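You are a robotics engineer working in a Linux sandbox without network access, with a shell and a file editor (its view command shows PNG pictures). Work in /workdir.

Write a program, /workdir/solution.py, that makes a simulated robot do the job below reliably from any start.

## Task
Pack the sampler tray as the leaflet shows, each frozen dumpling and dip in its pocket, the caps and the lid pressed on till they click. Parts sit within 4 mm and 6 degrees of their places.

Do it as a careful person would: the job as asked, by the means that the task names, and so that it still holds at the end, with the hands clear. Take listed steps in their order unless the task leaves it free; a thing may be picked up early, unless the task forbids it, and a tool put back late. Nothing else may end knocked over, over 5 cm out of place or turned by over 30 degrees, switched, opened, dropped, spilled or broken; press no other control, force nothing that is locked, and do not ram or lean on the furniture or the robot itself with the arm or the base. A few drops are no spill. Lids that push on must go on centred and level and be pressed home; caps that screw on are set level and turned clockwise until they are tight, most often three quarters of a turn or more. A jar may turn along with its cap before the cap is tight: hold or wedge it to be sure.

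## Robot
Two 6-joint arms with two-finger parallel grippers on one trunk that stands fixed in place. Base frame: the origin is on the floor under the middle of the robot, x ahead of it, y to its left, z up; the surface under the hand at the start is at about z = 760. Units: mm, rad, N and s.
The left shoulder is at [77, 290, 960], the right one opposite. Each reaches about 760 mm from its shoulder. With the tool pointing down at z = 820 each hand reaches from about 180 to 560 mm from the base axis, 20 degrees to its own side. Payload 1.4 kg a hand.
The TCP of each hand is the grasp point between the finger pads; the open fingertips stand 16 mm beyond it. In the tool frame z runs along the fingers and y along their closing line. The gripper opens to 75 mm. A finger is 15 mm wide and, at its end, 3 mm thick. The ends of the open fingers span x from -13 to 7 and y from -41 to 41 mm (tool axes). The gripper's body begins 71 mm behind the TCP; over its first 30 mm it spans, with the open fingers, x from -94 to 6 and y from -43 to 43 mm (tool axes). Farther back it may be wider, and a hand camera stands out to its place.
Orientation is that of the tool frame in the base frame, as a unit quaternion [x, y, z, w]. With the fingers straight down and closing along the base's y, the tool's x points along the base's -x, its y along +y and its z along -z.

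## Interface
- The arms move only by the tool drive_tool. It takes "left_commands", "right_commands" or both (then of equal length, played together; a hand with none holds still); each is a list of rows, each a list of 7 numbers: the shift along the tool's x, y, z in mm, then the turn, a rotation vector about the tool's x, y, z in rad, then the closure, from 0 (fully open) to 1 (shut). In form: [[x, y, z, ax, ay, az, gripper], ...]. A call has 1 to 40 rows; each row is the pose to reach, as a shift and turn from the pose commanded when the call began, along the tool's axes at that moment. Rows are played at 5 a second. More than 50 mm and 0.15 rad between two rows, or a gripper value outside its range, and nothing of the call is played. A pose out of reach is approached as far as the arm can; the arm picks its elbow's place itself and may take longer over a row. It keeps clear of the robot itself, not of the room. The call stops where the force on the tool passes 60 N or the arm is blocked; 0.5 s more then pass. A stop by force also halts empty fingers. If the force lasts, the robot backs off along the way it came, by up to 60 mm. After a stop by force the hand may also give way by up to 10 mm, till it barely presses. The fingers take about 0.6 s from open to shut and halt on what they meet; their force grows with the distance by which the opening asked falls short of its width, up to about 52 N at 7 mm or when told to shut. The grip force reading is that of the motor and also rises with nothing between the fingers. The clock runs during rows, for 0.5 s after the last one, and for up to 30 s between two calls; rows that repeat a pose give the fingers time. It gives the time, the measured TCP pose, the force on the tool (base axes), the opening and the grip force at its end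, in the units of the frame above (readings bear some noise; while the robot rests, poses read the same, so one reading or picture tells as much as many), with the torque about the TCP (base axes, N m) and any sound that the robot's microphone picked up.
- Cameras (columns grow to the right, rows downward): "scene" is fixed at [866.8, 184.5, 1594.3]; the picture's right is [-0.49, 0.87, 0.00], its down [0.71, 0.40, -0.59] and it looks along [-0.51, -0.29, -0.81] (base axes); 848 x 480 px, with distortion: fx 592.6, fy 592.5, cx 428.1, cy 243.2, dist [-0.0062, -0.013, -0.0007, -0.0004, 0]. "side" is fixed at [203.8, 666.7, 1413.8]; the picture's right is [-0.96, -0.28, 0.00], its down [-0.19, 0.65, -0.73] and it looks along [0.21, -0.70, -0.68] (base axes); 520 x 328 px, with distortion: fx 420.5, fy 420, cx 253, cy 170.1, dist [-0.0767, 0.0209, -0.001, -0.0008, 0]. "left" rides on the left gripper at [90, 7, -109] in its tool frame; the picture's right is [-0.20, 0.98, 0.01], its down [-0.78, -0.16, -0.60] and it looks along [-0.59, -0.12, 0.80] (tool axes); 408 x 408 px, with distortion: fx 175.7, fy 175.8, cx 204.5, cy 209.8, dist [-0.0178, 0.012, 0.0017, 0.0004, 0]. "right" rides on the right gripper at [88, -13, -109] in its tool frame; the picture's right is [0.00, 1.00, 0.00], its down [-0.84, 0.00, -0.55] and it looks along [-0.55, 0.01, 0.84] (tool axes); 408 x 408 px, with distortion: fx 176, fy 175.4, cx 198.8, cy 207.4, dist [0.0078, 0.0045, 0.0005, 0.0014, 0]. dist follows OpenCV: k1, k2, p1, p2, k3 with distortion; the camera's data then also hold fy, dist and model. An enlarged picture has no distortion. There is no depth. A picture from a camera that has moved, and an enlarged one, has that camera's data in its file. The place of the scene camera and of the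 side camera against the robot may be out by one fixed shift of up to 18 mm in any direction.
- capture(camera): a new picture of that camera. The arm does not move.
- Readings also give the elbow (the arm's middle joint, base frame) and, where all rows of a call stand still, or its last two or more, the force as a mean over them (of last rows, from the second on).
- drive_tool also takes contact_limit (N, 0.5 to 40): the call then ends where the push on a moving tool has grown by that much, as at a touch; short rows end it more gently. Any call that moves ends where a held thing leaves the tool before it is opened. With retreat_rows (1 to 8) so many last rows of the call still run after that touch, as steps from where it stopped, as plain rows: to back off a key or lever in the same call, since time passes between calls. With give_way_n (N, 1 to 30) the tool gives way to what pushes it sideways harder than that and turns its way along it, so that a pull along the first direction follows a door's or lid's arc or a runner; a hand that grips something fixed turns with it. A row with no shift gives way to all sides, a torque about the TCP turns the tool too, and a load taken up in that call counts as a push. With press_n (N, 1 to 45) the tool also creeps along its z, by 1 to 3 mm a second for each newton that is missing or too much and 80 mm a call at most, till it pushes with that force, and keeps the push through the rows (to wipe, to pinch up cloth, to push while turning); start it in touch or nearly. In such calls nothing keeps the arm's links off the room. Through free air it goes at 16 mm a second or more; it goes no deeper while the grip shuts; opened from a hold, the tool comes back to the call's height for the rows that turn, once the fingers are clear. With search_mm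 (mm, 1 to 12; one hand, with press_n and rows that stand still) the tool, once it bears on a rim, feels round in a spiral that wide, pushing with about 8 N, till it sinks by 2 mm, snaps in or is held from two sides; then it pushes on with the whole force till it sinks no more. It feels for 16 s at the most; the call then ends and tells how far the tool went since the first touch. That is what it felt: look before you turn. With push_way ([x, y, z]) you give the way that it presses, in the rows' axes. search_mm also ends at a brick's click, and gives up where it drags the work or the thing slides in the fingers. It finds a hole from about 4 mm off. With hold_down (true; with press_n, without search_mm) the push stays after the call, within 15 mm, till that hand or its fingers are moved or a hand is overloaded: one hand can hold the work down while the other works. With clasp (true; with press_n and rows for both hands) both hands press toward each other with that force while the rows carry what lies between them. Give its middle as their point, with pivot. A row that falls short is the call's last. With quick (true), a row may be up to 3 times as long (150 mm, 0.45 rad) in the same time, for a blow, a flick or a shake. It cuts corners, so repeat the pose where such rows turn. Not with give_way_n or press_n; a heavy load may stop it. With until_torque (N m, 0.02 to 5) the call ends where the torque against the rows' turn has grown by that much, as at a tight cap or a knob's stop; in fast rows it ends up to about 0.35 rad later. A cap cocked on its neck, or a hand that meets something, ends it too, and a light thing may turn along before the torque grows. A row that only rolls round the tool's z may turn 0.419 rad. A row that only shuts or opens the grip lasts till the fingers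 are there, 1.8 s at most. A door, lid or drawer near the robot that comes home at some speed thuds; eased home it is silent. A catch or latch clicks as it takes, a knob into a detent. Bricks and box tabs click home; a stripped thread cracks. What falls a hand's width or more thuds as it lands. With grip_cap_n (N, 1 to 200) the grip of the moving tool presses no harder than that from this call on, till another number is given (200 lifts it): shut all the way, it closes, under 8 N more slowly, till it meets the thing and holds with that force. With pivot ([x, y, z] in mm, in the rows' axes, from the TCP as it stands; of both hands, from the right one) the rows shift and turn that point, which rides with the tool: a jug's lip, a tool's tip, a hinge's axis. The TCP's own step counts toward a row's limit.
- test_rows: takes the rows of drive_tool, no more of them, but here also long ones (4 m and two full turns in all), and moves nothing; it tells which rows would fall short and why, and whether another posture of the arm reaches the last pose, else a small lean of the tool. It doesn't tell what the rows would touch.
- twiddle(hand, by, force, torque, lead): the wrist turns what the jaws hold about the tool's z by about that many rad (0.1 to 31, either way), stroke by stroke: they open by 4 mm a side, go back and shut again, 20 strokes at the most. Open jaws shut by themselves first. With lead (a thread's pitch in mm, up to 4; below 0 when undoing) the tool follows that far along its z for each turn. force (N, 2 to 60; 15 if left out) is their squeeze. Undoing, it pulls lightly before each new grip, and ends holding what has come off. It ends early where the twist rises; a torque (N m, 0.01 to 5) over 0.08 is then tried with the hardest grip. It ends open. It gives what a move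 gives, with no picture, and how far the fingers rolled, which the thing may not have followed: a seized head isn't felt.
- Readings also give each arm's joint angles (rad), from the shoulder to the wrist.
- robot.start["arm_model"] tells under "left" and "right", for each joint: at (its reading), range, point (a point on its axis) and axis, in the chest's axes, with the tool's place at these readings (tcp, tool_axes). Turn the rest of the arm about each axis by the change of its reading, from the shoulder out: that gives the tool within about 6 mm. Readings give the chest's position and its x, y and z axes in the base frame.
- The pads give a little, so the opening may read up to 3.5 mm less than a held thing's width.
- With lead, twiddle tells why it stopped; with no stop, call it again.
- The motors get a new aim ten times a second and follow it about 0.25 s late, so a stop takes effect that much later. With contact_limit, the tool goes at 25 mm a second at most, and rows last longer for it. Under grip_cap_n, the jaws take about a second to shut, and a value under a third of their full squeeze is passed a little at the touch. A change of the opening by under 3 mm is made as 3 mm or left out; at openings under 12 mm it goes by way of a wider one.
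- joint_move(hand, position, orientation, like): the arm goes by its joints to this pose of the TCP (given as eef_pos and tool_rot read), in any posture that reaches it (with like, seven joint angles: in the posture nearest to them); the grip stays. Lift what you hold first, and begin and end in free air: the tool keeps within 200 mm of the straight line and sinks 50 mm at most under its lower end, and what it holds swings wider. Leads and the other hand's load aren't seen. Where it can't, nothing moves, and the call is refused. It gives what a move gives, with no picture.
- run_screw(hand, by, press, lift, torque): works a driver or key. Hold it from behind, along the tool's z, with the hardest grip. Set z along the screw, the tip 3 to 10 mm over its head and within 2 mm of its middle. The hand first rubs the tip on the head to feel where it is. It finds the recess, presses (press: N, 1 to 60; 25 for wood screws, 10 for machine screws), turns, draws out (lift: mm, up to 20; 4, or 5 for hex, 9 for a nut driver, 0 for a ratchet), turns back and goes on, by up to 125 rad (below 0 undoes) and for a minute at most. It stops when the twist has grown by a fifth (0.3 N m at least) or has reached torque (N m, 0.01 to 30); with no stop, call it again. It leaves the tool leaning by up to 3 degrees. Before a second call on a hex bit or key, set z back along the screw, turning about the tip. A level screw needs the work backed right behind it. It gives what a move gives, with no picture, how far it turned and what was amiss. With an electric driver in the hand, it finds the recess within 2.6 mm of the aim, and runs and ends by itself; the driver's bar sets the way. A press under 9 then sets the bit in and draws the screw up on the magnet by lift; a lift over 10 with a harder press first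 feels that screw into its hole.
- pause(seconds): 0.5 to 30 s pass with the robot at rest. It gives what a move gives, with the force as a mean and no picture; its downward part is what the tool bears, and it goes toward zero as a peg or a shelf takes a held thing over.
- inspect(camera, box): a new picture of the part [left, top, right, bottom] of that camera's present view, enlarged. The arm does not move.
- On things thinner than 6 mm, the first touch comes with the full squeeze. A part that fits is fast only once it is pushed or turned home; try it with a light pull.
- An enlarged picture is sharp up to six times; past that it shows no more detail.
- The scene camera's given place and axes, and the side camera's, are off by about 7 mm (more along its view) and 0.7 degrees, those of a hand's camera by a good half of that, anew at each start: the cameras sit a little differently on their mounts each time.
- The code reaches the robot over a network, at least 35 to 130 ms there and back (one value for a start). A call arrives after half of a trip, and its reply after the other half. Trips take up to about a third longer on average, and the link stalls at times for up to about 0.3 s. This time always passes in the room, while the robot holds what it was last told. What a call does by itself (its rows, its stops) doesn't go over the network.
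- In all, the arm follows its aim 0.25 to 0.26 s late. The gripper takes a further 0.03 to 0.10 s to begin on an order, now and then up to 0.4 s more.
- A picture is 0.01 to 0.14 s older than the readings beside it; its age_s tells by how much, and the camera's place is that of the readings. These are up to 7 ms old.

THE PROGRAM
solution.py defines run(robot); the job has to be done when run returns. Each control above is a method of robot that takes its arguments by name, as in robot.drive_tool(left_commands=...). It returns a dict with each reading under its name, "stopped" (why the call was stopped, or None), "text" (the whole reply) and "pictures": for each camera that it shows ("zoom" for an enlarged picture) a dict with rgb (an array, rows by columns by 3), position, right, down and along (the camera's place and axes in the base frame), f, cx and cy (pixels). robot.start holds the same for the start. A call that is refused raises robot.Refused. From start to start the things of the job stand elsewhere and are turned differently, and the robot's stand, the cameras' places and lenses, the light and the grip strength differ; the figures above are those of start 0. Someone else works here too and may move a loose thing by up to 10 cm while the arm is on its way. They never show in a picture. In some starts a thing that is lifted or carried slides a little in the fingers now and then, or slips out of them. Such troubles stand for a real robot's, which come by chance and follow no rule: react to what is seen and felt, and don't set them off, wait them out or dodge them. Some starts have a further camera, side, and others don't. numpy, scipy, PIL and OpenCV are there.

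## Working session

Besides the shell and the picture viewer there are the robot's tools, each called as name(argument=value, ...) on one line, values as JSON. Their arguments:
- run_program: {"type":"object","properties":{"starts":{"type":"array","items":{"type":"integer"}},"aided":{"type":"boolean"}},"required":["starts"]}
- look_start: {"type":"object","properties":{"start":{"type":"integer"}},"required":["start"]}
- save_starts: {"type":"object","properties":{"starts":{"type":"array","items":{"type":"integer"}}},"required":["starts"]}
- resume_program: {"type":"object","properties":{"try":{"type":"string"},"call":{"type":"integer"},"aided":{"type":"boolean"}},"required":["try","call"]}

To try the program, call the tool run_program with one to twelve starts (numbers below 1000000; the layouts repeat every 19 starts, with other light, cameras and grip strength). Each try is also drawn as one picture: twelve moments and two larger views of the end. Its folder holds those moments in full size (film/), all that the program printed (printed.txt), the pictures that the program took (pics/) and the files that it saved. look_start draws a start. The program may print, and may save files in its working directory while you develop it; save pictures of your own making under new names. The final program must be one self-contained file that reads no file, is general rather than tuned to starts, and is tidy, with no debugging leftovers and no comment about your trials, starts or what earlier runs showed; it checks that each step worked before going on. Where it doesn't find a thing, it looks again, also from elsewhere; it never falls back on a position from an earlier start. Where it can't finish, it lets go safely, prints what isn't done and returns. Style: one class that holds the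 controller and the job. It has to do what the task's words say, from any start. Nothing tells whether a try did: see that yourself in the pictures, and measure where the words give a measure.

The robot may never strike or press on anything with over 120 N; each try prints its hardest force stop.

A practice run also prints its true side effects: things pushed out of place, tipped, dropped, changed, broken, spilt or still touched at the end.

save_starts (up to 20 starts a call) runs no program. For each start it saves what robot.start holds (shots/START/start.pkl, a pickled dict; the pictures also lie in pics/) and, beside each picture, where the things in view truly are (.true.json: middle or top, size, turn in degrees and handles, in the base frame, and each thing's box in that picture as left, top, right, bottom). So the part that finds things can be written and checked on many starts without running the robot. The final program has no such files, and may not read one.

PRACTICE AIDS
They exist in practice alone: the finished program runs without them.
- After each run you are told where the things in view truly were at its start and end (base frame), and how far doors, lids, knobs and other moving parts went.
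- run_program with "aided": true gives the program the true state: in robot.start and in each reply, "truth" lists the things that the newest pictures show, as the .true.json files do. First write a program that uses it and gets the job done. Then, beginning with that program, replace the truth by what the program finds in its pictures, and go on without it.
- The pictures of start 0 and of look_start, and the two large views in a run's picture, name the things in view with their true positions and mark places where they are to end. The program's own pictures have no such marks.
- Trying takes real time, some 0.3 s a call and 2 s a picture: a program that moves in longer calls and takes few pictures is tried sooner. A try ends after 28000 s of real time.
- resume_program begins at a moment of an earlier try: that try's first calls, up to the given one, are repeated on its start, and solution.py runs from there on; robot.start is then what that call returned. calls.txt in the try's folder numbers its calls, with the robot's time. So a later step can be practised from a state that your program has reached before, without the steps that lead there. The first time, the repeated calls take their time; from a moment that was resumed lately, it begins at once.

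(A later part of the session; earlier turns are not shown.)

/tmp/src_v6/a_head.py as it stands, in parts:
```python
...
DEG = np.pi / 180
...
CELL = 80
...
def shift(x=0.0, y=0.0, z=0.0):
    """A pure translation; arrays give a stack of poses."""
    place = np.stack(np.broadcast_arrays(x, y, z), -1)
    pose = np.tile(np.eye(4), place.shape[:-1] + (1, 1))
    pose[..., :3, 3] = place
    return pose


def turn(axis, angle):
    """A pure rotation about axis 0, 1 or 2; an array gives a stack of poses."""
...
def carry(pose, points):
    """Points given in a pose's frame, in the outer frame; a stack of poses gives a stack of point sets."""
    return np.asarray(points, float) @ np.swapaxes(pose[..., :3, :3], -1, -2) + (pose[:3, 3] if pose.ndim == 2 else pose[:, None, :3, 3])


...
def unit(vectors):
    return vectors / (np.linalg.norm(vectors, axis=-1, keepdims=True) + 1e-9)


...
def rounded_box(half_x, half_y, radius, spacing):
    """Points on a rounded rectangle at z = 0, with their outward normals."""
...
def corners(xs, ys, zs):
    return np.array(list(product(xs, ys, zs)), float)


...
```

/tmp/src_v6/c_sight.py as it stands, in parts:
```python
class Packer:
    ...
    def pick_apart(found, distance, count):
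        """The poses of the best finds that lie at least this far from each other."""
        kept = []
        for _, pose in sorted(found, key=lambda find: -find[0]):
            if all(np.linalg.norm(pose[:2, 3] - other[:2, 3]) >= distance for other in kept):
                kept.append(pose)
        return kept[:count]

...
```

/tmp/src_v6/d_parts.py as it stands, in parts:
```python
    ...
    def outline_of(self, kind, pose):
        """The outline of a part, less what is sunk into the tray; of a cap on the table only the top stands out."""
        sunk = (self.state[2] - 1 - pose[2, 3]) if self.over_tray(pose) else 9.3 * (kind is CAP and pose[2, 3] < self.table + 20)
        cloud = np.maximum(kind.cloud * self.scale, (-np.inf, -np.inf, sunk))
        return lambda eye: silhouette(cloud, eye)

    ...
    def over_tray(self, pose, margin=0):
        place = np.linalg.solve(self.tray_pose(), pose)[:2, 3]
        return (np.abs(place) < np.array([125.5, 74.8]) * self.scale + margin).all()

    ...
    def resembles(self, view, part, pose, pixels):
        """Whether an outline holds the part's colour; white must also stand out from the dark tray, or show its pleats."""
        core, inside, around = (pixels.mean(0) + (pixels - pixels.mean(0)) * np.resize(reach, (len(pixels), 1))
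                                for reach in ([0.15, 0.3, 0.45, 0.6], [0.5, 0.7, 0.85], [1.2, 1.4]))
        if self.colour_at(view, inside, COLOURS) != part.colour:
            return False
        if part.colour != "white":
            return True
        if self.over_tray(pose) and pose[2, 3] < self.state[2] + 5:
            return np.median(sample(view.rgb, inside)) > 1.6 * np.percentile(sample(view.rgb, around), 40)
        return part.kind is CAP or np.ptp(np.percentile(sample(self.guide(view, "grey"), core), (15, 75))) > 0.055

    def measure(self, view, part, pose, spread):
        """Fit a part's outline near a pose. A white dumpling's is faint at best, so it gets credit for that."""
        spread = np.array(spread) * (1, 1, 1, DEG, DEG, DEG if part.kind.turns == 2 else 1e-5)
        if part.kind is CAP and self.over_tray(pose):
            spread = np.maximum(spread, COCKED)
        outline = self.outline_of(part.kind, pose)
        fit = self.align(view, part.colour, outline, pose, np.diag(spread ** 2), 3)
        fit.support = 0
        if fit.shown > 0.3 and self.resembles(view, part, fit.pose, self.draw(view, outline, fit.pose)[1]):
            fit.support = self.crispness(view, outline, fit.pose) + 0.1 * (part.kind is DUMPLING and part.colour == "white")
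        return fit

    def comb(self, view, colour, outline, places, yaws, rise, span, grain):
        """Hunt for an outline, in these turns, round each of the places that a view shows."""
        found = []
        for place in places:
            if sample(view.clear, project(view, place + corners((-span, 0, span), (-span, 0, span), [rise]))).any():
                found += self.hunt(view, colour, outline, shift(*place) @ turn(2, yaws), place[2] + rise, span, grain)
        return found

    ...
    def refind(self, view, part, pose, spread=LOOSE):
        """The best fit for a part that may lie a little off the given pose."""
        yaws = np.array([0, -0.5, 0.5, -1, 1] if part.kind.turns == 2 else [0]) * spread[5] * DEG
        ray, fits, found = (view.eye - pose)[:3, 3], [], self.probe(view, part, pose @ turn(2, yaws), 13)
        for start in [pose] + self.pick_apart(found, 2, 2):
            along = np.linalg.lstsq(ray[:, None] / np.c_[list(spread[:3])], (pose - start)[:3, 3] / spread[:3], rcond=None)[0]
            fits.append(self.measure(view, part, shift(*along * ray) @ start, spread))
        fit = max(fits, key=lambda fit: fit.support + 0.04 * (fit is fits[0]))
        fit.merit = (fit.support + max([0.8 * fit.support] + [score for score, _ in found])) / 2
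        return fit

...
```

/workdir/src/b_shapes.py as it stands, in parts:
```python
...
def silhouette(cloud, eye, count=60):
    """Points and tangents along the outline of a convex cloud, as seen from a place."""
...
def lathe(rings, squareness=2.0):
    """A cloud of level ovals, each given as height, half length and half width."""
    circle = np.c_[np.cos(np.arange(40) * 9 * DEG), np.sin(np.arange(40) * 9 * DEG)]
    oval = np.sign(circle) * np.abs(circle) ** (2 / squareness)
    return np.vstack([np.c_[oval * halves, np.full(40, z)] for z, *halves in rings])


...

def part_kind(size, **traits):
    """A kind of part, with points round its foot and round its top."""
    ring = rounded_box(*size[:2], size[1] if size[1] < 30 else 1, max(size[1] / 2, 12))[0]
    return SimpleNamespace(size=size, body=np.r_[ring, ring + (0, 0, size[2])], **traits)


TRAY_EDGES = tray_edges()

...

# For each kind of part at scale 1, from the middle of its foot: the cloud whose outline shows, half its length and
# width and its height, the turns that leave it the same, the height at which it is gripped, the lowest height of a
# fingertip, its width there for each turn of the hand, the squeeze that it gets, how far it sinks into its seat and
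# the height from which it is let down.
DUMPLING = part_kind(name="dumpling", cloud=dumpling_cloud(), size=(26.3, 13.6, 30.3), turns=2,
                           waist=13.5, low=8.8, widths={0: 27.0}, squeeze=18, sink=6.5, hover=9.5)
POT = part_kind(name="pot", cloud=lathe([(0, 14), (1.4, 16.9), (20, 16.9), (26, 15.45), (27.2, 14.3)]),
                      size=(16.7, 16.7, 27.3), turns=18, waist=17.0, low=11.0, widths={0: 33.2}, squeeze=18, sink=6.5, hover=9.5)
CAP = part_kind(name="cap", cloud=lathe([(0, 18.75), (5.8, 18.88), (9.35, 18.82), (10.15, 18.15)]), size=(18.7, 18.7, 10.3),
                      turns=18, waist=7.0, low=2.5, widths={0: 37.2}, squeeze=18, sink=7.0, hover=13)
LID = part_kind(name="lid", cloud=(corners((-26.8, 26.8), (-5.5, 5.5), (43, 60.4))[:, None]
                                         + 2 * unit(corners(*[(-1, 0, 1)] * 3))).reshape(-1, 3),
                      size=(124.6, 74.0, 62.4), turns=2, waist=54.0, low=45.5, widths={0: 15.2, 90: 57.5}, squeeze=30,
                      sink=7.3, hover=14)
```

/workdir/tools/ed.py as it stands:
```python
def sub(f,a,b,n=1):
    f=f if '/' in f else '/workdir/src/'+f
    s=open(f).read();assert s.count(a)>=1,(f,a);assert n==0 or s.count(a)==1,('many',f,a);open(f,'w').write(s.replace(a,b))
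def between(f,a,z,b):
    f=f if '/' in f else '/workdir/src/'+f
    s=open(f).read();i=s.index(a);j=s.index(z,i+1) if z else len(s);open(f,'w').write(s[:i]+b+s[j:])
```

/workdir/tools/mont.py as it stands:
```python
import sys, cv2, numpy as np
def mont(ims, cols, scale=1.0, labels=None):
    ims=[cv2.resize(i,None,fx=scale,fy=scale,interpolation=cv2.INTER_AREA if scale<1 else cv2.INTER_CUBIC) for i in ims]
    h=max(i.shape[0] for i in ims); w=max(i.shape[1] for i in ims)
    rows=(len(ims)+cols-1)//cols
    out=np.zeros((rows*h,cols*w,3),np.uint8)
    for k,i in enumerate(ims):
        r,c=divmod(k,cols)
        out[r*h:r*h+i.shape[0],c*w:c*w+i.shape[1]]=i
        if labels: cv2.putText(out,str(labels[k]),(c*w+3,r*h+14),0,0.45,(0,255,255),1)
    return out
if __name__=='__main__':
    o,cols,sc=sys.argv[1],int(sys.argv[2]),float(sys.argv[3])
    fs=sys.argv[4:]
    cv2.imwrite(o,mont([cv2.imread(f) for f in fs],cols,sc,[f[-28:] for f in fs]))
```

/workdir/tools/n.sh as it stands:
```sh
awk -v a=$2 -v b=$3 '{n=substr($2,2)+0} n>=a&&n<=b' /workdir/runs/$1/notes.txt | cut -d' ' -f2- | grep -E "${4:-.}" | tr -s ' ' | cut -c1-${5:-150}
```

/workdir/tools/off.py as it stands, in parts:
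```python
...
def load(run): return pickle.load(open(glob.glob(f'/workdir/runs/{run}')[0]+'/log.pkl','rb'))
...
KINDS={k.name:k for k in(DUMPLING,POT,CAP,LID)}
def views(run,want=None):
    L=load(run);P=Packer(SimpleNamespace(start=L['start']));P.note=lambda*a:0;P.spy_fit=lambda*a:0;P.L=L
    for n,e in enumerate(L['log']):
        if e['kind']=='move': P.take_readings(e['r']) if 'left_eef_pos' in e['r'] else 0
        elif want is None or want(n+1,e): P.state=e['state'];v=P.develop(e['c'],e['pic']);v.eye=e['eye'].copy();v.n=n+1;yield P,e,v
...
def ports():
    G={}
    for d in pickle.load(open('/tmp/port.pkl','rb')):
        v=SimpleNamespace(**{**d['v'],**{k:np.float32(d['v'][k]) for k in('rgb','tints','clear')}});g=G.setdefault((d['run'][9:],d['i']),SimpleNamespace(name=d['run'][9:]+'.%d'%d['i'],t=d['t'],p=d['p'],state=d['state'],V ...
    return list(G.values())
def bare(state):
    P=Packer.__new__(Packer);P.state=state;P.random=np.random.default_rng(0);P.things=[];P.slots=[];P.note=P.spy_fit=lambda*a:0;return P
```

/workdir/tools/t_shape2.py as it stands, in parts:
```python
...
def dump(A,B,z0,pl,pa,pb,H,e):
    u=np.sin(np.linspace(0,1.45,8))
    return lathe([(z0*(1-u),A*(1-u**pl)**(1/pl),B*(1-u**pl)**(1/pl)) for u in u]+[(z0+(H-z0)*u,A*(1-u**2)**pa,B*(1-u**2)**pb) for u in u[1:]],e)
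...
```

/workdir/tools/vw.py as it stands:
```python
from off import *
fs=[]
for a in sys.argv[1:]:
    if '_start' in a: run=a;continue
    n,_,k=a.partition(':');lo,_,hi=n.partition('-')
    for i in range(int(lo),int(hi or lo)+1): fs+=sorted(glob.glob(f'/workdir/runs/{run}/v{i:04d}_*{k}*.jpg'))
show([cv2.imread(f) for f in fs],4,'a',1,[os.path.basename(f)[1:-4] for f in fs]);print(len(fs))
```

```bash
cd /workdir/tools && python - <<'E'
from ed import *
between('b_shapes.py','def part_kind','TRAY_EDGES =','''def part_kind(size, roll=0.0, **traits):
    """A kind of part, with points round its foot and round its top."""
    ring = rounded_box(*size[:2], size[1] if size[1] < 30 else 1, max(size[1] / 2, 12))[0]
    return SimpleNamespace(**{**traits, "size": size, "roll": roll, "body": np.r_[ring, ring + (0, 0, size[2])]})


def toppled(kind, roll):
    """The kind that a dumpling becomes when it has rolled over about its long axis; it is then held by its ends."""
    cloud = carry(turn(0, roll) @ shift(z=-kind.waist), kind.cloud)
    waist = -cloud[:, 2].min()
    return part_kind(**{**vars(kind), "roll": roll, "cloud": cloud + (0, 0, waist), "size": (26.3, 16.0, 27.5), "turns": 1,
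                        "waist": waist, "low": 7.5, "widths": {90: 52.6, -90: 52.6}})


''')
between('b_shapes.py','# For each kind of part',None,'''# For each kind of part at scale 1, from the middle of its foot: the cloud whose outline shows, half its length and
# width and its height, the turns that leave it the same, the height at which it is gripped, the lowest height of a
# fingertip, its width there for each turn of the hand, the squeeze that it gets, its weight, how far it sinks into
# its seat and the height from which it is let down.
DUMPLING = part_kind(
    name="dumpling", cloud=lathe([(0, 16.3, 9.9), (4, 22.5, 12.8), (7, 24.95, 13.4), (10, 26.2, 13.65), (13, 26.3, 13.65),
                                  (16, 25.7, 13.45), (19, 24.5, 11), (23.5, 20.2, 6.7), (28, 14.8, 1.5), (30, 3.5, 0.8)], 1.84),
    size=(26.3, 13.6, 30.3), turns=2, waist=12.5, low=8.8, widths={0: 27.0}, squeeze=18, weight=0.2, sink=6.5, hover=9.5)
POT = part_kind(
    name="pot", cloud=lathe([(0, 14), (1.4, 16.9), (20, 16.9), (26, 15.45), (27.2, 14.3)]),
    size=(16.7, 16.7, 27.3), turns=18, waist=17.0, low=11.0, widths={0: 33.2}, squeeze=18, weight=0.2, sink=6.5, hover=9.5)
CAP = part_kind(
    name="cap", cloud=lathe([(0, 18.75), (5.8, 18.88), (9.35, 18.82), (10.15, 18.15)]),
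    size=(18.7, 18.7, 10.3), turns=18, waist=7.0, low=2.5, widths={0: 37.2}, squeeze=18, weight=0.0, sink=7.0, hover=13)
LID = part_kind(
    name="lid", cloud=np.vstack(corners((-26.5, 26.5), (-5.1, 5.1), (43.1, 60.9))[:, None] + 2.6 * unit(corners(*[(-1, 0, 1)] * 3))),
    size=(124.6, 74.0, 62.8), turns=2, waist=54.0, low=45.5, widths={0: 15.4, 90: 58.6}, squeeze=30, weight=1.1, sink=7.3, hover=12)
ON_SIDE, ON_CREST = toppled(DUMPLING, 90 * DEG), toppled(DUMPLING, 128 * DEG)


''')
sub('d_parts.py','DEG if part.kind.turns == 2 else 1e-5','DEG if part.kind.turns <= 2 else 1e-5')
sub('d_parts.py','if part.kind.turns == 2 else [0]','if part.kind.turns <= 2 else [0]')
sub('d_parts.py','return part.kind is CAP or np.ptp','return part.kind is not DUMPLING or np.ptp')
sub('d_parts.py','0.1 * (part.kind is DUMPLING and part.colour == "white")','0.1 * (part.kind is not CAP and part.colour == "white")')
E
cat > t_port5.py <<'E'
from off import *
from multiprocessing import Pool
SG={o[0]:o[1] for o in pickle.load(open('/tmp/port3.pkl','rb'))};G=ports()
def job(i):
    g=G[i];P=bare(g.state);rng=np.random.default_rng(i);p0=shift(*g.p[:2]+rng.normal(0,2,2),P.table+4)@turn(2,(g.t['yaw']+(SG[g.name]<0)*180+rng.normal(0,6))*DEG);R=[]
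    for kind,flip in((DUMPLING,0),(ON_SIDE,0),(ON_CREST,0),(ON_SIDE,1),(ON_CREST,1)):
        part=SimpleNamespace(kind=kind,colour=g.colour);R.append([(f.support,f.merit,f.pose,v.eye) for v in g.V[1:] for f in[P.refind(v,part,p0@turn(2,flip*np.pi))]])
    return g.name,g.colour,g.t['tilt'],R,g.p
t=time.time();O=Pool(2).map(job,range(len(G)));print(time.time()-t);pickle.dump(O,open('/tmp/port5.pkl','wb'))
for name,c,tilt,R,p in sorted(O,key=lambda o:o[2]):
    S=np.array([[r[:2] for r in x] for x in R]);print('%5s %6s %3d'%(name,c,tilt),S[...,0].mean(1),S[...,1].mean(1),S[:,:2,1].mean(1),S[...,0].mean(1).argmax(),S[...,1].mean(1).argmax())
E
timeout 550 python t_port5.py
```

```text
21.282215118408203
 24.1  green   0 [0.76 0.51 0.66 0.51 0.57] [0.77 0.56 0.68 0.55 0.61] [0.82 0.5  0.74 0.52 0.63] 0 0
 24.2  green   0 [0.65 0.53 0.56 0.52 0.59] [0.7  0.57 0.62 0.57 0.63] [0.74 0.58 0.64 0.55 0.66] 0 0
 24.4  white   0 [0.71 0.55 0.69 0.55 0.59] [0.73 0.55 0.68 0.54 0.59] [0.8  0.58 0.75 0.56 0.62] 0 0
 24.5  white   0 [0.73 0.52 0.59 0.56 0.65] [0.72 0.51 0.57 0.52 0.64] [0.81 0.54 0.62 0.52 0.68] 0 0
 24.6 purple   0 [0.78 0.58 0.69 0.56 0.67] [0.79 0.59 0.69 0.59 0.67] [0.83 0.54 0.7  0.6  0.72] 0 0
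 24.8 purple   0 [0.7  0.56 0.59 0.52 0.58] [0.74 0.6  0.64 0.58 0.63] [0.78 0.59 0.71 0.58 0.65] 0 0
  4.2  white   0 [0.94 0.75 0.88 0.72 0.88] [0.97 0.78 0.9  0.75 0.9 ] [1.06 0.78 0.98 0.73 0.98] 0 0
  4.6  green   0 [0.68 0.5  0.54 0.5  0.57] [0.7  0.53 0.57 0.54 0.61] [0.74 0.52 0.61 0.53 0.66] 0 0
  4.7 purple   0 [0.63 0.46 0.5  0.49 0.55] [0.66 0.5  0.54 0.52 0.59] [0.75 0.49 0.58 0.54 0.65] 0 0
  4.8  green   0 [0.79 0.52 0.64 0.56 0.64] [0.79 0.56 0.66 0.59 0.66] [0.82 0.56 0.71 0.59 0.72] 0 0
 16.5  white   0 [0.74 0.56 0.64 0.58 0.67] [0.75 0.56 0.61 0.58 0.68] [0.89 0.58 0.65 0.6  0.75] 0 0
 16.7  green   0 [0.75 0.5  0.58 0.56 0.62] [0.76 0.55 0.61 0.6  0.67] [0.82 0.48 0.63 0.55 0.77] 0 0
 16.8 purple   0 [0.73 0.46 0.54 0.49 0.61] [0.75 0.51 0.58 0.55 0.65] [0.81 0.49 0.57 0.48 0.72] 0 0
 16.0  green   9 [0.76 0.6  0.69 0.53 0.66] [0.74 0.63 0.72 0.58 0.68] [0.82 0.6  0.76 0.55 0.75] 0 0
  4.4 purple  70 [0.42 0.46 0.41 0.47 0.43] [0.48 0.5  0.46 0.52 0.49] [0.52 0.57 0.52 0.6  0.53] 3 3
  4.5  green  87 [0.46 0.58 0.51 0.48 0.53] [0.49 0.59 0.52 0.51 0.53] [0.52 0.63 0.57 0.59 0.57] 1 1
  4.3 purple  89 [0.41 0.69 0.52 0.53 0.49] [0.45 0.68 0.55 0.56 0.51] [0.41 0.76 0.64 0.66 0.46] 1 1
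 24.0  green  90 [0.59 0.73 0.63 0.59 0.58] [0.6  0.72 0.63 0.62 0.63] [0.55 0.72 0.62 0.65 0.63] 1 1
 24.3 purple  90 [0.56 0.71 0.6  0.5  0.57] [0.59 0.7  0.62 0.57 0.59] [0.58 0.76 0.69 0.68 0.67] 1 1
  4.1  white  90 [0.56 0.68 0.59 0.61 0.56] [0.57 0.66 0.58 0.6  0.6 ] [0.59 0.73 0.62 0.67 0.61] 1 1
 16.3  white  97 [0.65 0.77 0.72 0.71 0.67] [0.66 0.76 0.72 0.71 0.67] [0.67 0.76 0.74 0.72 0.68] 1 1
  4.0  white 111 [0.69 0.81 0.87 0.74 0.75] [0.78 0.86 0.92 0.79 0.82] [0.79 0.92 0.93 0.86 0.87] 2 2
 16.2  green 116 [0.5  0.56 0.63 0.54 0.55] [0.53 0.59 0.64 0.57 0.57] [0.52 0.64 0.72 0.64 0.62] 2 2
 24.7  white 128 [0.33 0.67 0.8  0.65 0.61] [0.52 0.68 0.8  0.66 0.6 ] [0.54 0.74 0.81 0.64 0.67] 2 2
 16.4 purple 128 [0.63 0.53 0.72 0.5  0.51] [0.63 0.57 0.72 0.55 0.55] [0.67 0.62 0.75 0.57 0.57] 2 2
 16.6 purple 128 [0.57 0.54 0.69 0.51 0.54] [0.59 0.56 0.68 0.54 0.55] [0.67 0.52 0.74 0.53 0.63] 2 2
 16.1  white 131 [0.75 0.74 0.88 0.74 0.76] [0.77 0.76 0.89 0.73 0.74] [0.83 0.83 0.92 0.76 0.78] 2 2
```

```bash
cd /workdir/tools && cat > t_port6.py <<'E'
from off import *
from multiprocessing import Pool
G=ports()
def job(i):
    g=G[i];P=bare(g.state);v=g.V[0];cells=np.r_[g.p[:2],P.table]+(25,-15,0)+corners((-80,0,80),(-80,0,80),[0]);out='%5s %6s %3d'%(g.name,g.colour,g.t['tilt'])
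    same=[o.p for o in G if o.colour==g.colour and o.name.split('.')[0]==g.name.split('.')[0]]
    for kind in(DUMPLING,ON_SIDE,ON_CREST):
        part=SimpleNamespace(kind=kind,colour=g.colour);found=P.comb(v,g.colour,P.outline_of(kind,shift()),cells+(0,0,4),np.arange(0,360//kind.turns,10)*DEG,kind.waist,.62*CELL,1.5)
        hit=[];fp=[];S={id(p):s for s,p in found}
        for r,pose in enumerate(P.pick_apart([f for f in found if f[0]>.45],15,8)):
            f=P.refind(v,part,pose)
            if np.linalg.norm(f.pose[:2,3]-g.p[:2])<11: hit.append('%d:%.2f/%.2f'%(r,S[id(pose)],f.merit))
            elif min(np.linalg.norm(f.pose[:2,3]-p[:2]) for p in same)>20 and f.merit>.55: fp.append('%.2f/%.2f'%(S[id(pose)],f.merit))
        out+=' | %-12s %s'%(' '.join(hit[:1]),'FP '*bool(fp)+' '.join(fp))
    return out
t=time.time()
for o in Pool(2).map(job,[i for i,g in enumerate(G) if g.t['tilt']>5 or g.colour=='white']): print(o)
print(time.time()-t)
E
timeout 550 python t_port6.py
```

```text
 24.0  green  90 | 0:0.78/0.60   | 0:0.80/0.70   | 0:0.77/0.61  
 24.3 purple  90 | 0:0.81/0.69   | 0:0.82/0.70   | 0:0.81/0.71  
 24.4  white   0 | 1:0.95/0.89  FP 0.56/0.63 | 1:0.67/0.62   | 0:0.95/0.86  FP 0.55/0.57 0.54/0.62
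 24.5  white   0 | 0:0.94/0.89  FP 0.64/0.64 | 0:0.63/0.59  FP 0.55/0.57 | 0:0.92/0.83  FP 0.63/0.61
 24.7  white 128 |               | 0:0.83/0.71   | 0:1.02/0.91  
  4.0  white 111 | 1:0.99/0.93  FP 0.54/0.58 0.50/0.61 | 0:1.13/1.04  FP 0.70/0.66 0.67/0.70 | 1:1.13/1.05  FP 0.62/0.61 0.59/0.59
  4.1  white  90 | 2:0.72/0.70  FP 0.60/0.60 0.54/0.66 | 2:0.82/0.78  FP 0.61/0.58 0.58/0.57 | 2:0.77/0.73  FP 0.56/0.55 0.53/0.69
  4.2  white   0 | 0:1.14/1.05   | 1:0.98/0.92  FP 0.78/0.61 | 0:1.13/1.07  FP 0.75/0.63
  4.3 purple  89 | 2:0.55/0.52   | 0:0.75/0.76   | 1:0.70/0.71  
  4.4 purple  70 | 1:0.61/0.62   | 0:0.70/0.62   | 0:0.70/0.60  
  4.5  green  87 | 2:0.73/0.54   | 0:0.84/0.64   | 2:0.81/0.62  
 16.0  green   9 | 0:0.75/0.83   | 0:0.76/0.68   | 0:0.80/0.75  
 16.1  white 131 | 1:0.97/0.94   | 1:1.01/0.93   | 0:1.09/1.02  
 16.2  green 116 | 1:0.64/0.53   | 1:0.71/0.66   | 1:0.68/0.63  
 16.3  white  97 | 1:0.84/0.76  FP 0.61/0.68 | 1:0.94/0.88  FP 0.61/0.70 0.61/0.69 | 1:0.92/0.86  FP 0.61/0.70
 16.4 purple 128 | 1:0.76/0.66   | 1:0.75/0.59   | 1:0.82/0.67  
 16.5  white   0 | 0:1.10/1.06  FP 0.66/0.67 0.59/0.57 0.58/0.60 0.57/0.60 0.56/0.55 | 1:0.75/0.79  FP 0.60/0.55 0.59/0.56 | 0:1.08/1.03  FP 0.67/0.60 0.64/0.66 0.64/0.61 0.59/0.60 0.56/0.57
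 16.6 purple 128 | 0:0.82/0.68   | 1:0.69/0.61   | 0:0.81/0.70  
9.129562377929688
```

```bash
cd /workdir/tools && sh n.sh 019_start26 219 400 'STEP|MOVE|confirm|settle|grip|SETB|locate|lost|TEXT' 150 | sed 's/dumpling//; s/shown/sh/' | head -70; sh n.sh 019_start43 449 506 'MOVE|confirm|settle|grip|SETB' 150
```

```text
#219 SETBACK
#219 STEP 0 white 
#219 MOVE right [ 588. -152. 770.] yaw -0 lean 9 pitch -0 cost 5.1 to slot
#221 confirm_white sup 1.07 sh 1.00 sur 1.1 [-1.8 -0.8 3.3 0. -0. -0.8] sc 1.11 fit-true [0.5 0.8 4.3] yaw -1 tilt 22
#223 settle 1 [-0.5 -0.4 -1.9 0.7 0.1 -0.2] 
#224 confirm_white sup 1.07 sh 1.00 sur 0.2 [-0.4 -0.3 -0.4 0. -0. -0.1] sc 1.10 fit-true [0.2 1.2 4. ] yaw -2 tilt 22
#232 settle 7 [ 0.2 2.3 -2. 1.1 0.4 -0.1] 
#233 confirm_white sup 1.02 sh 0.97 sur 0.7 [ 1.1 -0. -0.5 0. -0. -0.3] sc 1.02 fit-true [0.2 0.1 3.5] yaw -2 tilt 22
#241 settle 7 [-0. 2. -1.3 0.8 -0.1 -0.2] 
#242 confirm_white sup 1.02 sh 1.00 sur 0.3 [-0.5 -0.2 0.1 0. -0. 0.1] sc 1.03 fit-true [0. 0.6 3.5] yaw -2 tilt 22
#243 gripped 19.2 25.878914996338406 [ 1.69 -3.3 -7.59 0.01 -0.01 -0. ]
#244 SETBACK
#245 STEP 0 white 
#247 MOVE right [ 586. -151. 773.] yaw -0 lean 9 pitch -0 cost 6.3 to slot
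#249 confirm_white sup 1.04 sh 1.00 sur 1.0 [-2.8 4.2 2.6 0. 0. 4.6] sc 1.06 fit-true [ 1.3 -0.4 8.1] yaw -1 tilt 32
#251 settle 1 [-0.1 0.2 -1. 0.4 -0.2 -0.2] 
#252 confirm_white sup 1.04 sh 1.00 sur 0.2 [-0.2 -0.4 -0.2 0. 0.1 -0.2] sc 1.09 fit-true [ 0.9 -0.3 7.9] yaw -1 tilt 32
#260 settle 7 [-0.3 2.3 -1.4 0.5 -0.1 -0. ] 
#261 confirm_white sup 1.00 sh 1.00 sur 0.3 [ 0.4 0.2 -0. 0. 0. -0.3] sc 1.04 fit-true [ 1.1 -0.6 7.8] yaw -2 tilt 32
#262 TEXT stopped in row 1 (right hand): the held thing left the tool; the commanded pose is now the measured one ['stopped in row 1 (right hand): the
#262 gripped 7.3 25.88233739960533 [ 1.93 0.31 -11.2 0.01 -0.01 -0.01]
#263 SETBACK
#449 MOVE left [283. 118. 756.] yaw -0 lean 0 pitch 36 cost 1.7 to slot
#451 confirm_whitecap sup 0.89 shown 1.00 sur 1.1 [ 1.3 -2.4 1.5 0.2 -0.2 -0. ] sc 0.84 fit-true [-0.9 -2.6 -2. ] yaw 0 tilt 0
#452 settle 0 [ 1. -0.6 0.6 0.2 0.3 -0.3] 
#453 confirm_whitecap sup 0.77 shown 1.00 sur 1.0 [-1.5 0.7 0.5 0.2 -0.2 -0. ] sc 0.69 fit-true [-0.4 -0.9 -1.5] yaw 0 tilt 0
#455 settle 1 [-0.3 -1.1 0.4 0.3 0.1 -0.1] 
#456 confirm_whitecap sup 0.83 shown 1.00 sur 3.6 [ 6. 0.1 -1.5 0.2 0.3 0. ] sc 0.74 fit-true [ 0.7 -6.8 -3. ] yaw 0 tilt 0
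#464 settle 7 [ 1.9 -2.7 -3.5 0.2 0.5 -0.9] 
#465 confirm_whitecap sup 0.78 shown 1.00 sur 1.8 [ 2. -1.9 -0.1 0.1 0.2 0. ] sc 0.72 fit-true [-0.8 -9.1 -3.1] yaw 0 tilt 0
#473 settle 7 [ 3.6 -0.8 -4.6 -0.2 1.2 -1.2] FAR
#473 SETBACK
#474 MOVE left [280. 110. 757.] yaw -0 lean 0 pitch 36 cost 1.7 to slot
#476 confirm_whitecap sup 0.89 shown 1.00 sur 1.3 [-7.6 1.9 1.5 0.1 -0.2 -0. ] sc 0.86 fit-true [-0.2 -1.3 -1.6] yaw 0 tilt 0
#478 settle 1 [-0.6 1.2 -0.6 -0.3 -0.4 0.5] 
#479 confirm_whitecap sup 0.82 shown 1.00 sur 1.6 [ 6.9 -1.1 -2.3 0.2 0.3 0. ] sc 0.74 fit-true [-0. -8.2 -3.9] yaw 0 tilt 0
#487 settle 7 [ 1.4 1.7 -4.2 0.2 0.4 -0.6] 
#488 confirm_whitecap sup 0.83 shown 1.00 sur 1.0 [ 0.9 -1. 0.6 -0. 0.1 0. ] sc 0.74 fit-true [-0.9 -9.3 -3.3] yaw 0 tilt 0
#496 settle 7 [ 2.4 2.4 -4.2 0.1 0.9 -0.9] 
#497 confirm_whitecap sup 0.80 shown 1.00 sur 1.0 [ 0.4 -0.1 -0.3 0.1 0.2 0. ] sc 0.72 fit-true [-0.8 -9.7 -3.6] yaw 0 tilt 0
#505 settle 7 [ 2.6 2.6 -4.6 -0. 1. -0.9] FAR
#505 SETBACK
#506 MOVE left [280. 110. 756.] yaw -0 lean 0 pitch 36 cost 3.0 to slot
```

```bash
cd /workdir/tools && python vw.py 019_start43 451 453 456 479 019_start26 221 224 242 261
```

```text
8
```

View /workdir/view/a.png

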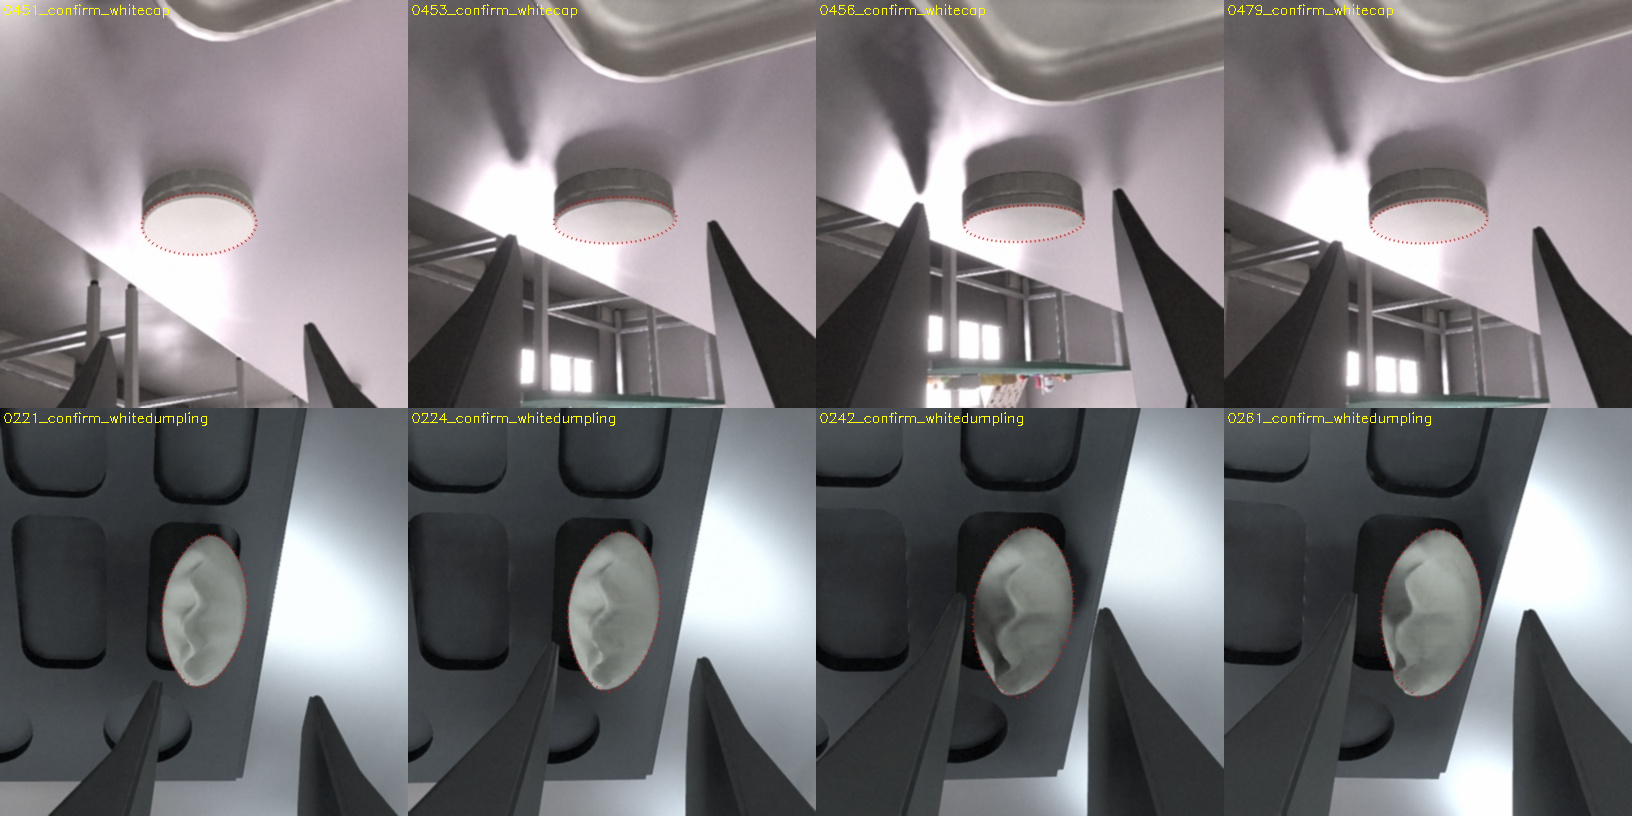

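```bash
cd /workdir/tools && cat > mkconf.py <<'E'
from off import *
D=[]
for d in sorted(glob.glob('/workdir/runs/'+sys.argv[1]+'_start*')):
    run=os.path.basename(d);tt=None
    for P,e,v in views(run,lambda n,e:any(f['who']=='confirm' for f in e.get('fits',[]))):
        f=[f for f in e['fits'] if f['who']=='confirm'][0];T=[t for t in e['truth'] or [] if 'tilt' in t]
        tt=tt or ([t for t in P.L['start']['truth'] if 'black' in t['name']][0],P.state[:2].copy())
        nm={'dumpling':f['colour']+' dumpling','pot':f['colour']+' dip','cap':'pot cap','lid':'sampler lid'}[f['kind']]
        tp=lambda t:np.r_[np.array(t['centre'][:2])-tt[0]['centre'][:2]+tt[1],P.table+t['foot_top_z'][0]-tt[0]['foot_top_z'][0]]
        t=min([t for t in T if nm in t['name']],key=lambda t:np.linalg.norm(tp(t)-f['pose'][:3,3]),default=None)
        if not t or t['tilt']>2 or np.linalg.norm(tp(t)-f['pose'][:3,3])>14 or f['support']<.3: continue
        v.rgb=np.uint8(v.rgb+.5);v.tints=np.float16(v.tints);v.clear=np.uint8(v.clear)
        D.append(dict(run=run,n=v.n,f=f,true=tp(t),yaw=t['yaw'],state=P.state,v=vars(v)))
for k in KINDS: pickle.dump([d for d in D if d['f']['kind']==k],open(f'/tmp/conf_{k}.pkl','wb'))
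print(len(D))
E
timeout 570 python mkconf.py '01[89]'; cat > t_cap4.py <<'E'
from off import *
D=pickle.load(open('/tmp/conf_cap.pkl','rb'));R=[]
C={'now':np.maximum(CAP.cloud,(-99,-99,9.55)),'18.15':lathe([(10.15,18.15)]),'18.5':lathe([(10,18.5)]),'18.8':lathe([(9.8,18.8)]),'full':CAP.cloud}
for d in D:
    v=SimpleNamespace(**{**d['v'],**{k:np.float32(d['v'][k]) for k in('rgb','tints','clear')}});P=bare(d['state']);p=shift(*d['true'])
    if P.over_tray(p): continue
    ray=unit(d['true']+(0,0,10)-v.eye[:3,3]);r=[np.arcsin(-ray[2])/DEG]
    for c in C.values():
        P.outline_of=lambda k,q:(lambda eye:silhouette(c*P.scale,eye));f=P.refind(v,SimpleNamespace(kind=CAP,colour='white'),p);r+=[(f.pose[:3,3]-d['true'])@ray,f.support]
    R.append(r)
R=np.array(R)
for a,b in((0,26),(26,34),(34,45),(45,55),(55,90)):
    m=(R[:,0]>a)&(R[:,0]<b);print(a,m.sum(),'mean',R[m,1::2].mean(0),'sd',R[m,1::2].std(0),'sup',R[m,2::2].mean(0))
print(np.abs(R[:,1::2]).max(0),R[:,2::2].min(0))
E
python t_cap4.py
```

```text
845
0 26 mean [ 4.87 -1.16  1.51  3.77  2.99] sd [4.13 3.57 3.7  3.84 1.64] sup [0.85 0.85 0.85 0.85 0.79]
26 14 mean [ 0.83 -5.07 -2.27  0.13  1.75] sd [0.84 0.85 0.88 0.89 0.93] sup [0.92 0.92 0.92 0.92 0.8 ]
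34 17 mean [ 0.92 -4.55 -1.89  0.34  1.53] sd [1.02 0.97 0.9  0.84 1.21] sup [0.93 0.93 0.93 0.93 0.8 ]
45 45 mean [ 1.36 -4.1  -1.47  0.86  2.07] sd [1.11 1.36 1.15 1.09 2.22] sup [0.93 0.93 0.93 0.93 0.8 ]
55 24 mean [ 1.24 -4.92 -1.86  0.71  3.61] sd [0.96 1.1  1.   0.95 3.25] sup [0.96 0.96 0.96 0.96 0.84]
[10.37  6.59  5.82  8.2   9.89] [0.76 0.78 0.78 0.78 0.6 ]
```

```bash
cd /workdir/tools && sed -e 's/for kind,flip in(.*):$/for kind,flip in((DUMPLING,0),(toppled(DUMPLING,35*DEG),0),(toppled(DUMPLING,35*DEG),1),(toppled(DUMPLING,180*DEG),0)):/' -e 's/port5.pkl/port5b.pkl/' t_port5.py > t_port7.py && python t_port7.py | cut -c1-62
```

```text
18.772253036499023
 24.1  green   0 [0.76 0.57 0.64 0.66] [0.77 0.59 0.67 0.69] [
 24.2  green   0 [0.65 0.58 0.55 0.57] [0.7  0.63 0.6  0.63] [
 24.4  white   0 [0.71 0.62 0.68 0.7 ] [0.73 0.62 0.69 0.7 ] [
 24.5  white   0 [0.73 0.65 0.58 0.63] [0.72 0.64 0.57 0.61] [
 24.6 purple   0 [0.78 0.66 0.64 0.71] [0.79 0.67 0.66 0.72] [
 24.8 purple   0 [0.7  0.6  0.56 0.64] [0.74 0.64 0.62 0.68] [
  4.2  white   0 [0.94 0.82 0.88 0.88] [0.97 0.85 0.89 0.92] [
  4.6  green   0 [0.68 0.56 0.52 0.59] [0.7  0.61 0.56 0.63] [
  4.7 purple   0 [0.63 0.56 0.47 0.55] [0.66 0.6  0.5  0.6 ] [
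  4.8  green   0 [0.79 0.66 0.62 0.7 ] [0.79 0.69 0.63 0.72] [
 16.5  white   0 [0.74 0.69 0.59 0.64] [0.75 0.71 0.6  0.65] [
 16.7  green   0 [0.75 0.63 0.58 0.64] [0.76 0.68 0.6  0.67] [
 16.8 purple   0 [0.73 0.65 0.57 0.63] [0.75 0.68 0.58 0.67] [
 16.0  green   9 [0.76 0.65 0.67 0.7 ] [0.74 0.66 0.7  0.72] [
  4.4 purple  70 [0.42 0.42 0.38 0.46] [0.48 0.48 0.44 0.51] [
  4.5  green  87 [0.46 0.46 0.51 0.48] [0.49 0.48 0.54 0.51] [
  4.3 purple  89 [0.41 0.48 0.59 0.57] [0.45 0.5  0.6  0.55] [
 24.0  green  90 [0.59 0.53 0.57 0.59] [0.6  0.58 0.59 0.61] [
 24.3 purple  90 [0.56 0.47 0.65 0.57] [0.59 0.52 0.65 0.58] [
  4.1  white  90 [0.56 0.53 0.6  0.57] [0.57 0.57 0.59 0.59] [
 16.3  white  97 [0.65 0.59 0.69 0.69] [0.66 0.59 0.7  0.69] [
  4.0  white 111 [0.69 0.66 0.84 0.73] [0.78 0.71 0.89 0.79] [
 16.2  green 116 [0.5  0.54 0.58 0.57] [0.53 0.56 0.62 0.59] [
 24.7  white 128 [0.33 0.59 0.73 0.67] [0.52 0.58 0.73 0.67] [
 16.4 purple 128 [0.63 0.51 0.62 0.61] [0.63 0.56 0.64 0.63] [
 16.6 purple 128 [0.57 0.5  0.62 0.61] [0.59 0.52 0.63 0.62] [
 16.1  white 131 [0.75 0.73 0.82 0.76] [0.77 0.71 0.84 0.78] [
```

```bash
cd /workdir/tools && python - <<'E'
from ed import *
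sub('b_shapes.py','[(0, 18.75), (5.8, 18.88), (9.35, 18.82), (10.15, 18.15)]','[(0, 18.6), (5.8, 18.7), (9.35, 18.65), (10.15, 18.1)]')
sub('d_parts.py','else 9.3 * (kind is CAP and','else 9.9 * self.scale * (kind is CAP and')
E
cat > t_par.py <<'E'
from off import *
from multiprocessing import Pool
def job(d):
    v=SimpleNamespace(**{**d['v'],**{k:np.float32(d['v'][k]) for k in('rgb','tints','clear')}});P=bare(d['state']);f=d['f']
    g=P.refind(v,SimpleNamespace(kind=KINDS[f['kind']],colour=f['colour']),f['start'])
    return dict(run=d['run'],n=d['n'],kind=f['kind'],colour=f['colour'],p=carry(g.pose,(0,0,KINDS[f['kind']].waist)),eye=v.eye[:3,3],true=d['true']+(0,0,KINDS[f['kind']].waist),sup=g.support,old=f['support'],over=P.over_tray(f['pose']))
O=[]
for k in('dumpling','pot','cap'):
    D=pickle.load(open(f'/tmp/conf_{k}.pkl','rb'))
    with Pool(2) as p: O+=p.map(job,D,8)
pickle.dump(O,open('/tmp/par.pkl','wb'))
E
timeout 550 python t_par.py; cat > t_par2.py <<'E'
from off import *
O=pickle.load(open('/tmp/par.pkl','rb'));S=[]
for o in O:
    if S and o['run']==S[-1][-1]['run'] and 0<o['n']-S[-1][-1]['n']<11 and np.linalg.norm(o['true']-S[-1][-1]['true'])<1.5: S[-1].append(o)
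    else: S.append([o])
S=[s[:3] for s in S if len(s)>=3 and not s[0]['over']]
def kf(s,lat,dep,q):
    x=s[0]['p'];C=np.eye(3)*1e4
    for o in s:
        r=unit(o['p']-o['eye']);C=C+q*q*np.eye(3);K=C@np.linalg.inv(C+lat**2*np.eye(3)+dep**2*np.outer(r,r));x=x+K@(o['p']-x);C=C-K@C
    return x
for nm,sel in(('coloured',lambda o:o['kind']=='dumpling' and o['colour']!='white'),('white',lambda o:o['kind']=='dumpling' and o['colour']=='white'),('pot',lambda o:o['kind']=='pot'),('cap',lambda o:o['kind']=='cap')):
    Q=[s for s in S if sel(s[0])];r=np.array([unit(s[-1]['p']-s[-1]['eye']) for s in Q]);T=np.array([s[-1]['true'] for s in Q]);f=lambda e:'%.1f+-%.1f max %.1f'%(e.mean(),e.std(),np.abs(e).max())
    last=np.array([s[-1]['p'] for s in Q]);print(nm,len(Q),'sup',np.mean([o['sup'] for s in Q for o in s]).round(3),np.mean([o['old'] for s in Q for o in s]).round(3),'last-true',f(((last-T)*r).sum(1)))
    for a in((.3,99,.3),(.3,4,.3),(.3,2,.3),(.3,2,.7)):
        X=np.array([kf(s,*a) for s in Q]);print('   ',a,'-true',f(((X-T)*r).sum(1)),' -last',f(((X-last)*r).sum(1)))
E
python t_par2.py
```

```text
coloured 109 sup 0.841 0.839 last-true -0.6+-1.3 max 4.8
    (0.3, 99, 0.3) -true -0.8+-3.7 max 23.5  -last -0.1+-3.5 max 21.9
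    (0.3, 4, 0.3) -true -0.6+-1.7 max 7.1  -last -0.0+-1.3 max 5.5
    (0.3, 2, 0.3) -true -0.7+-1.3 max 5.0  -last -0.1+-0.7 max 2.5
    (0.3, 2, 0.7) -true -0.7+-1.2 max 4.9  -last -0.1+-0.5 max 1.9
white 61 sup 0.845 0.842 last-true 3.7+-2.5 max 9.1
    (0.3, 99, 0.3) -true 0.4+-3.1 max 9.4  -last -3.3+-4.1 max 10.8
    (0.3, 4, 0.3) -true 1.6+-1.6 max 5.7  -last -2.0+-2.6 max 7.8
    (0.3, 2, 0.3) -true 2.3+-1.4 max 5.0  -last -1.3+-1.8 max 5.7
    (0.3, 2, 0.7) -true 2.7+-1.5 max 5.7  -last -0.9+-1.5 max 4.3
pot 36 sup 0.872 0.873 last-true 0.7+-1.4 max 4.6
    (0.3, 99, 0.3) -true -0.4+-2.1 max 5.0  -last -1.1+-2.2 max 6.7
    (0.3, 4, 0.3) -true 0.1+-1.2 max 2.3  -last -0.6+-1.2 max 4.0
    (0.3, 2, 0.3) -true 0.4+-1.0 max 2.3  -last -0.3+-0.9 max 2.4
    (0.3, 2, 0.7) -true 0.5+-1.0 max 3.1  -last -0.2+-0.8 max 2.0
cap 39 sup 0.919 0.918 last-true 0.8+-2.6 max 7.6
    (0.3, 99, 0.3) -true -1.1+-2.0 max 6.7  -last -1.9+-3.2 max 9.7
    (0.3, 4, 0.3) -true -0.3+-1.2 max 3.7  -last -1.0+-2.0 max 6.1
    (0.3, 2, 0.3) -true 0.1+-1.4 max 3.6  -last -0.7+-1.5 max 5.2
    (0.3, 2, 0.7) -true 0.3+-1.6 max 4.8  -last -0.5+-1.2 max 4.5
```

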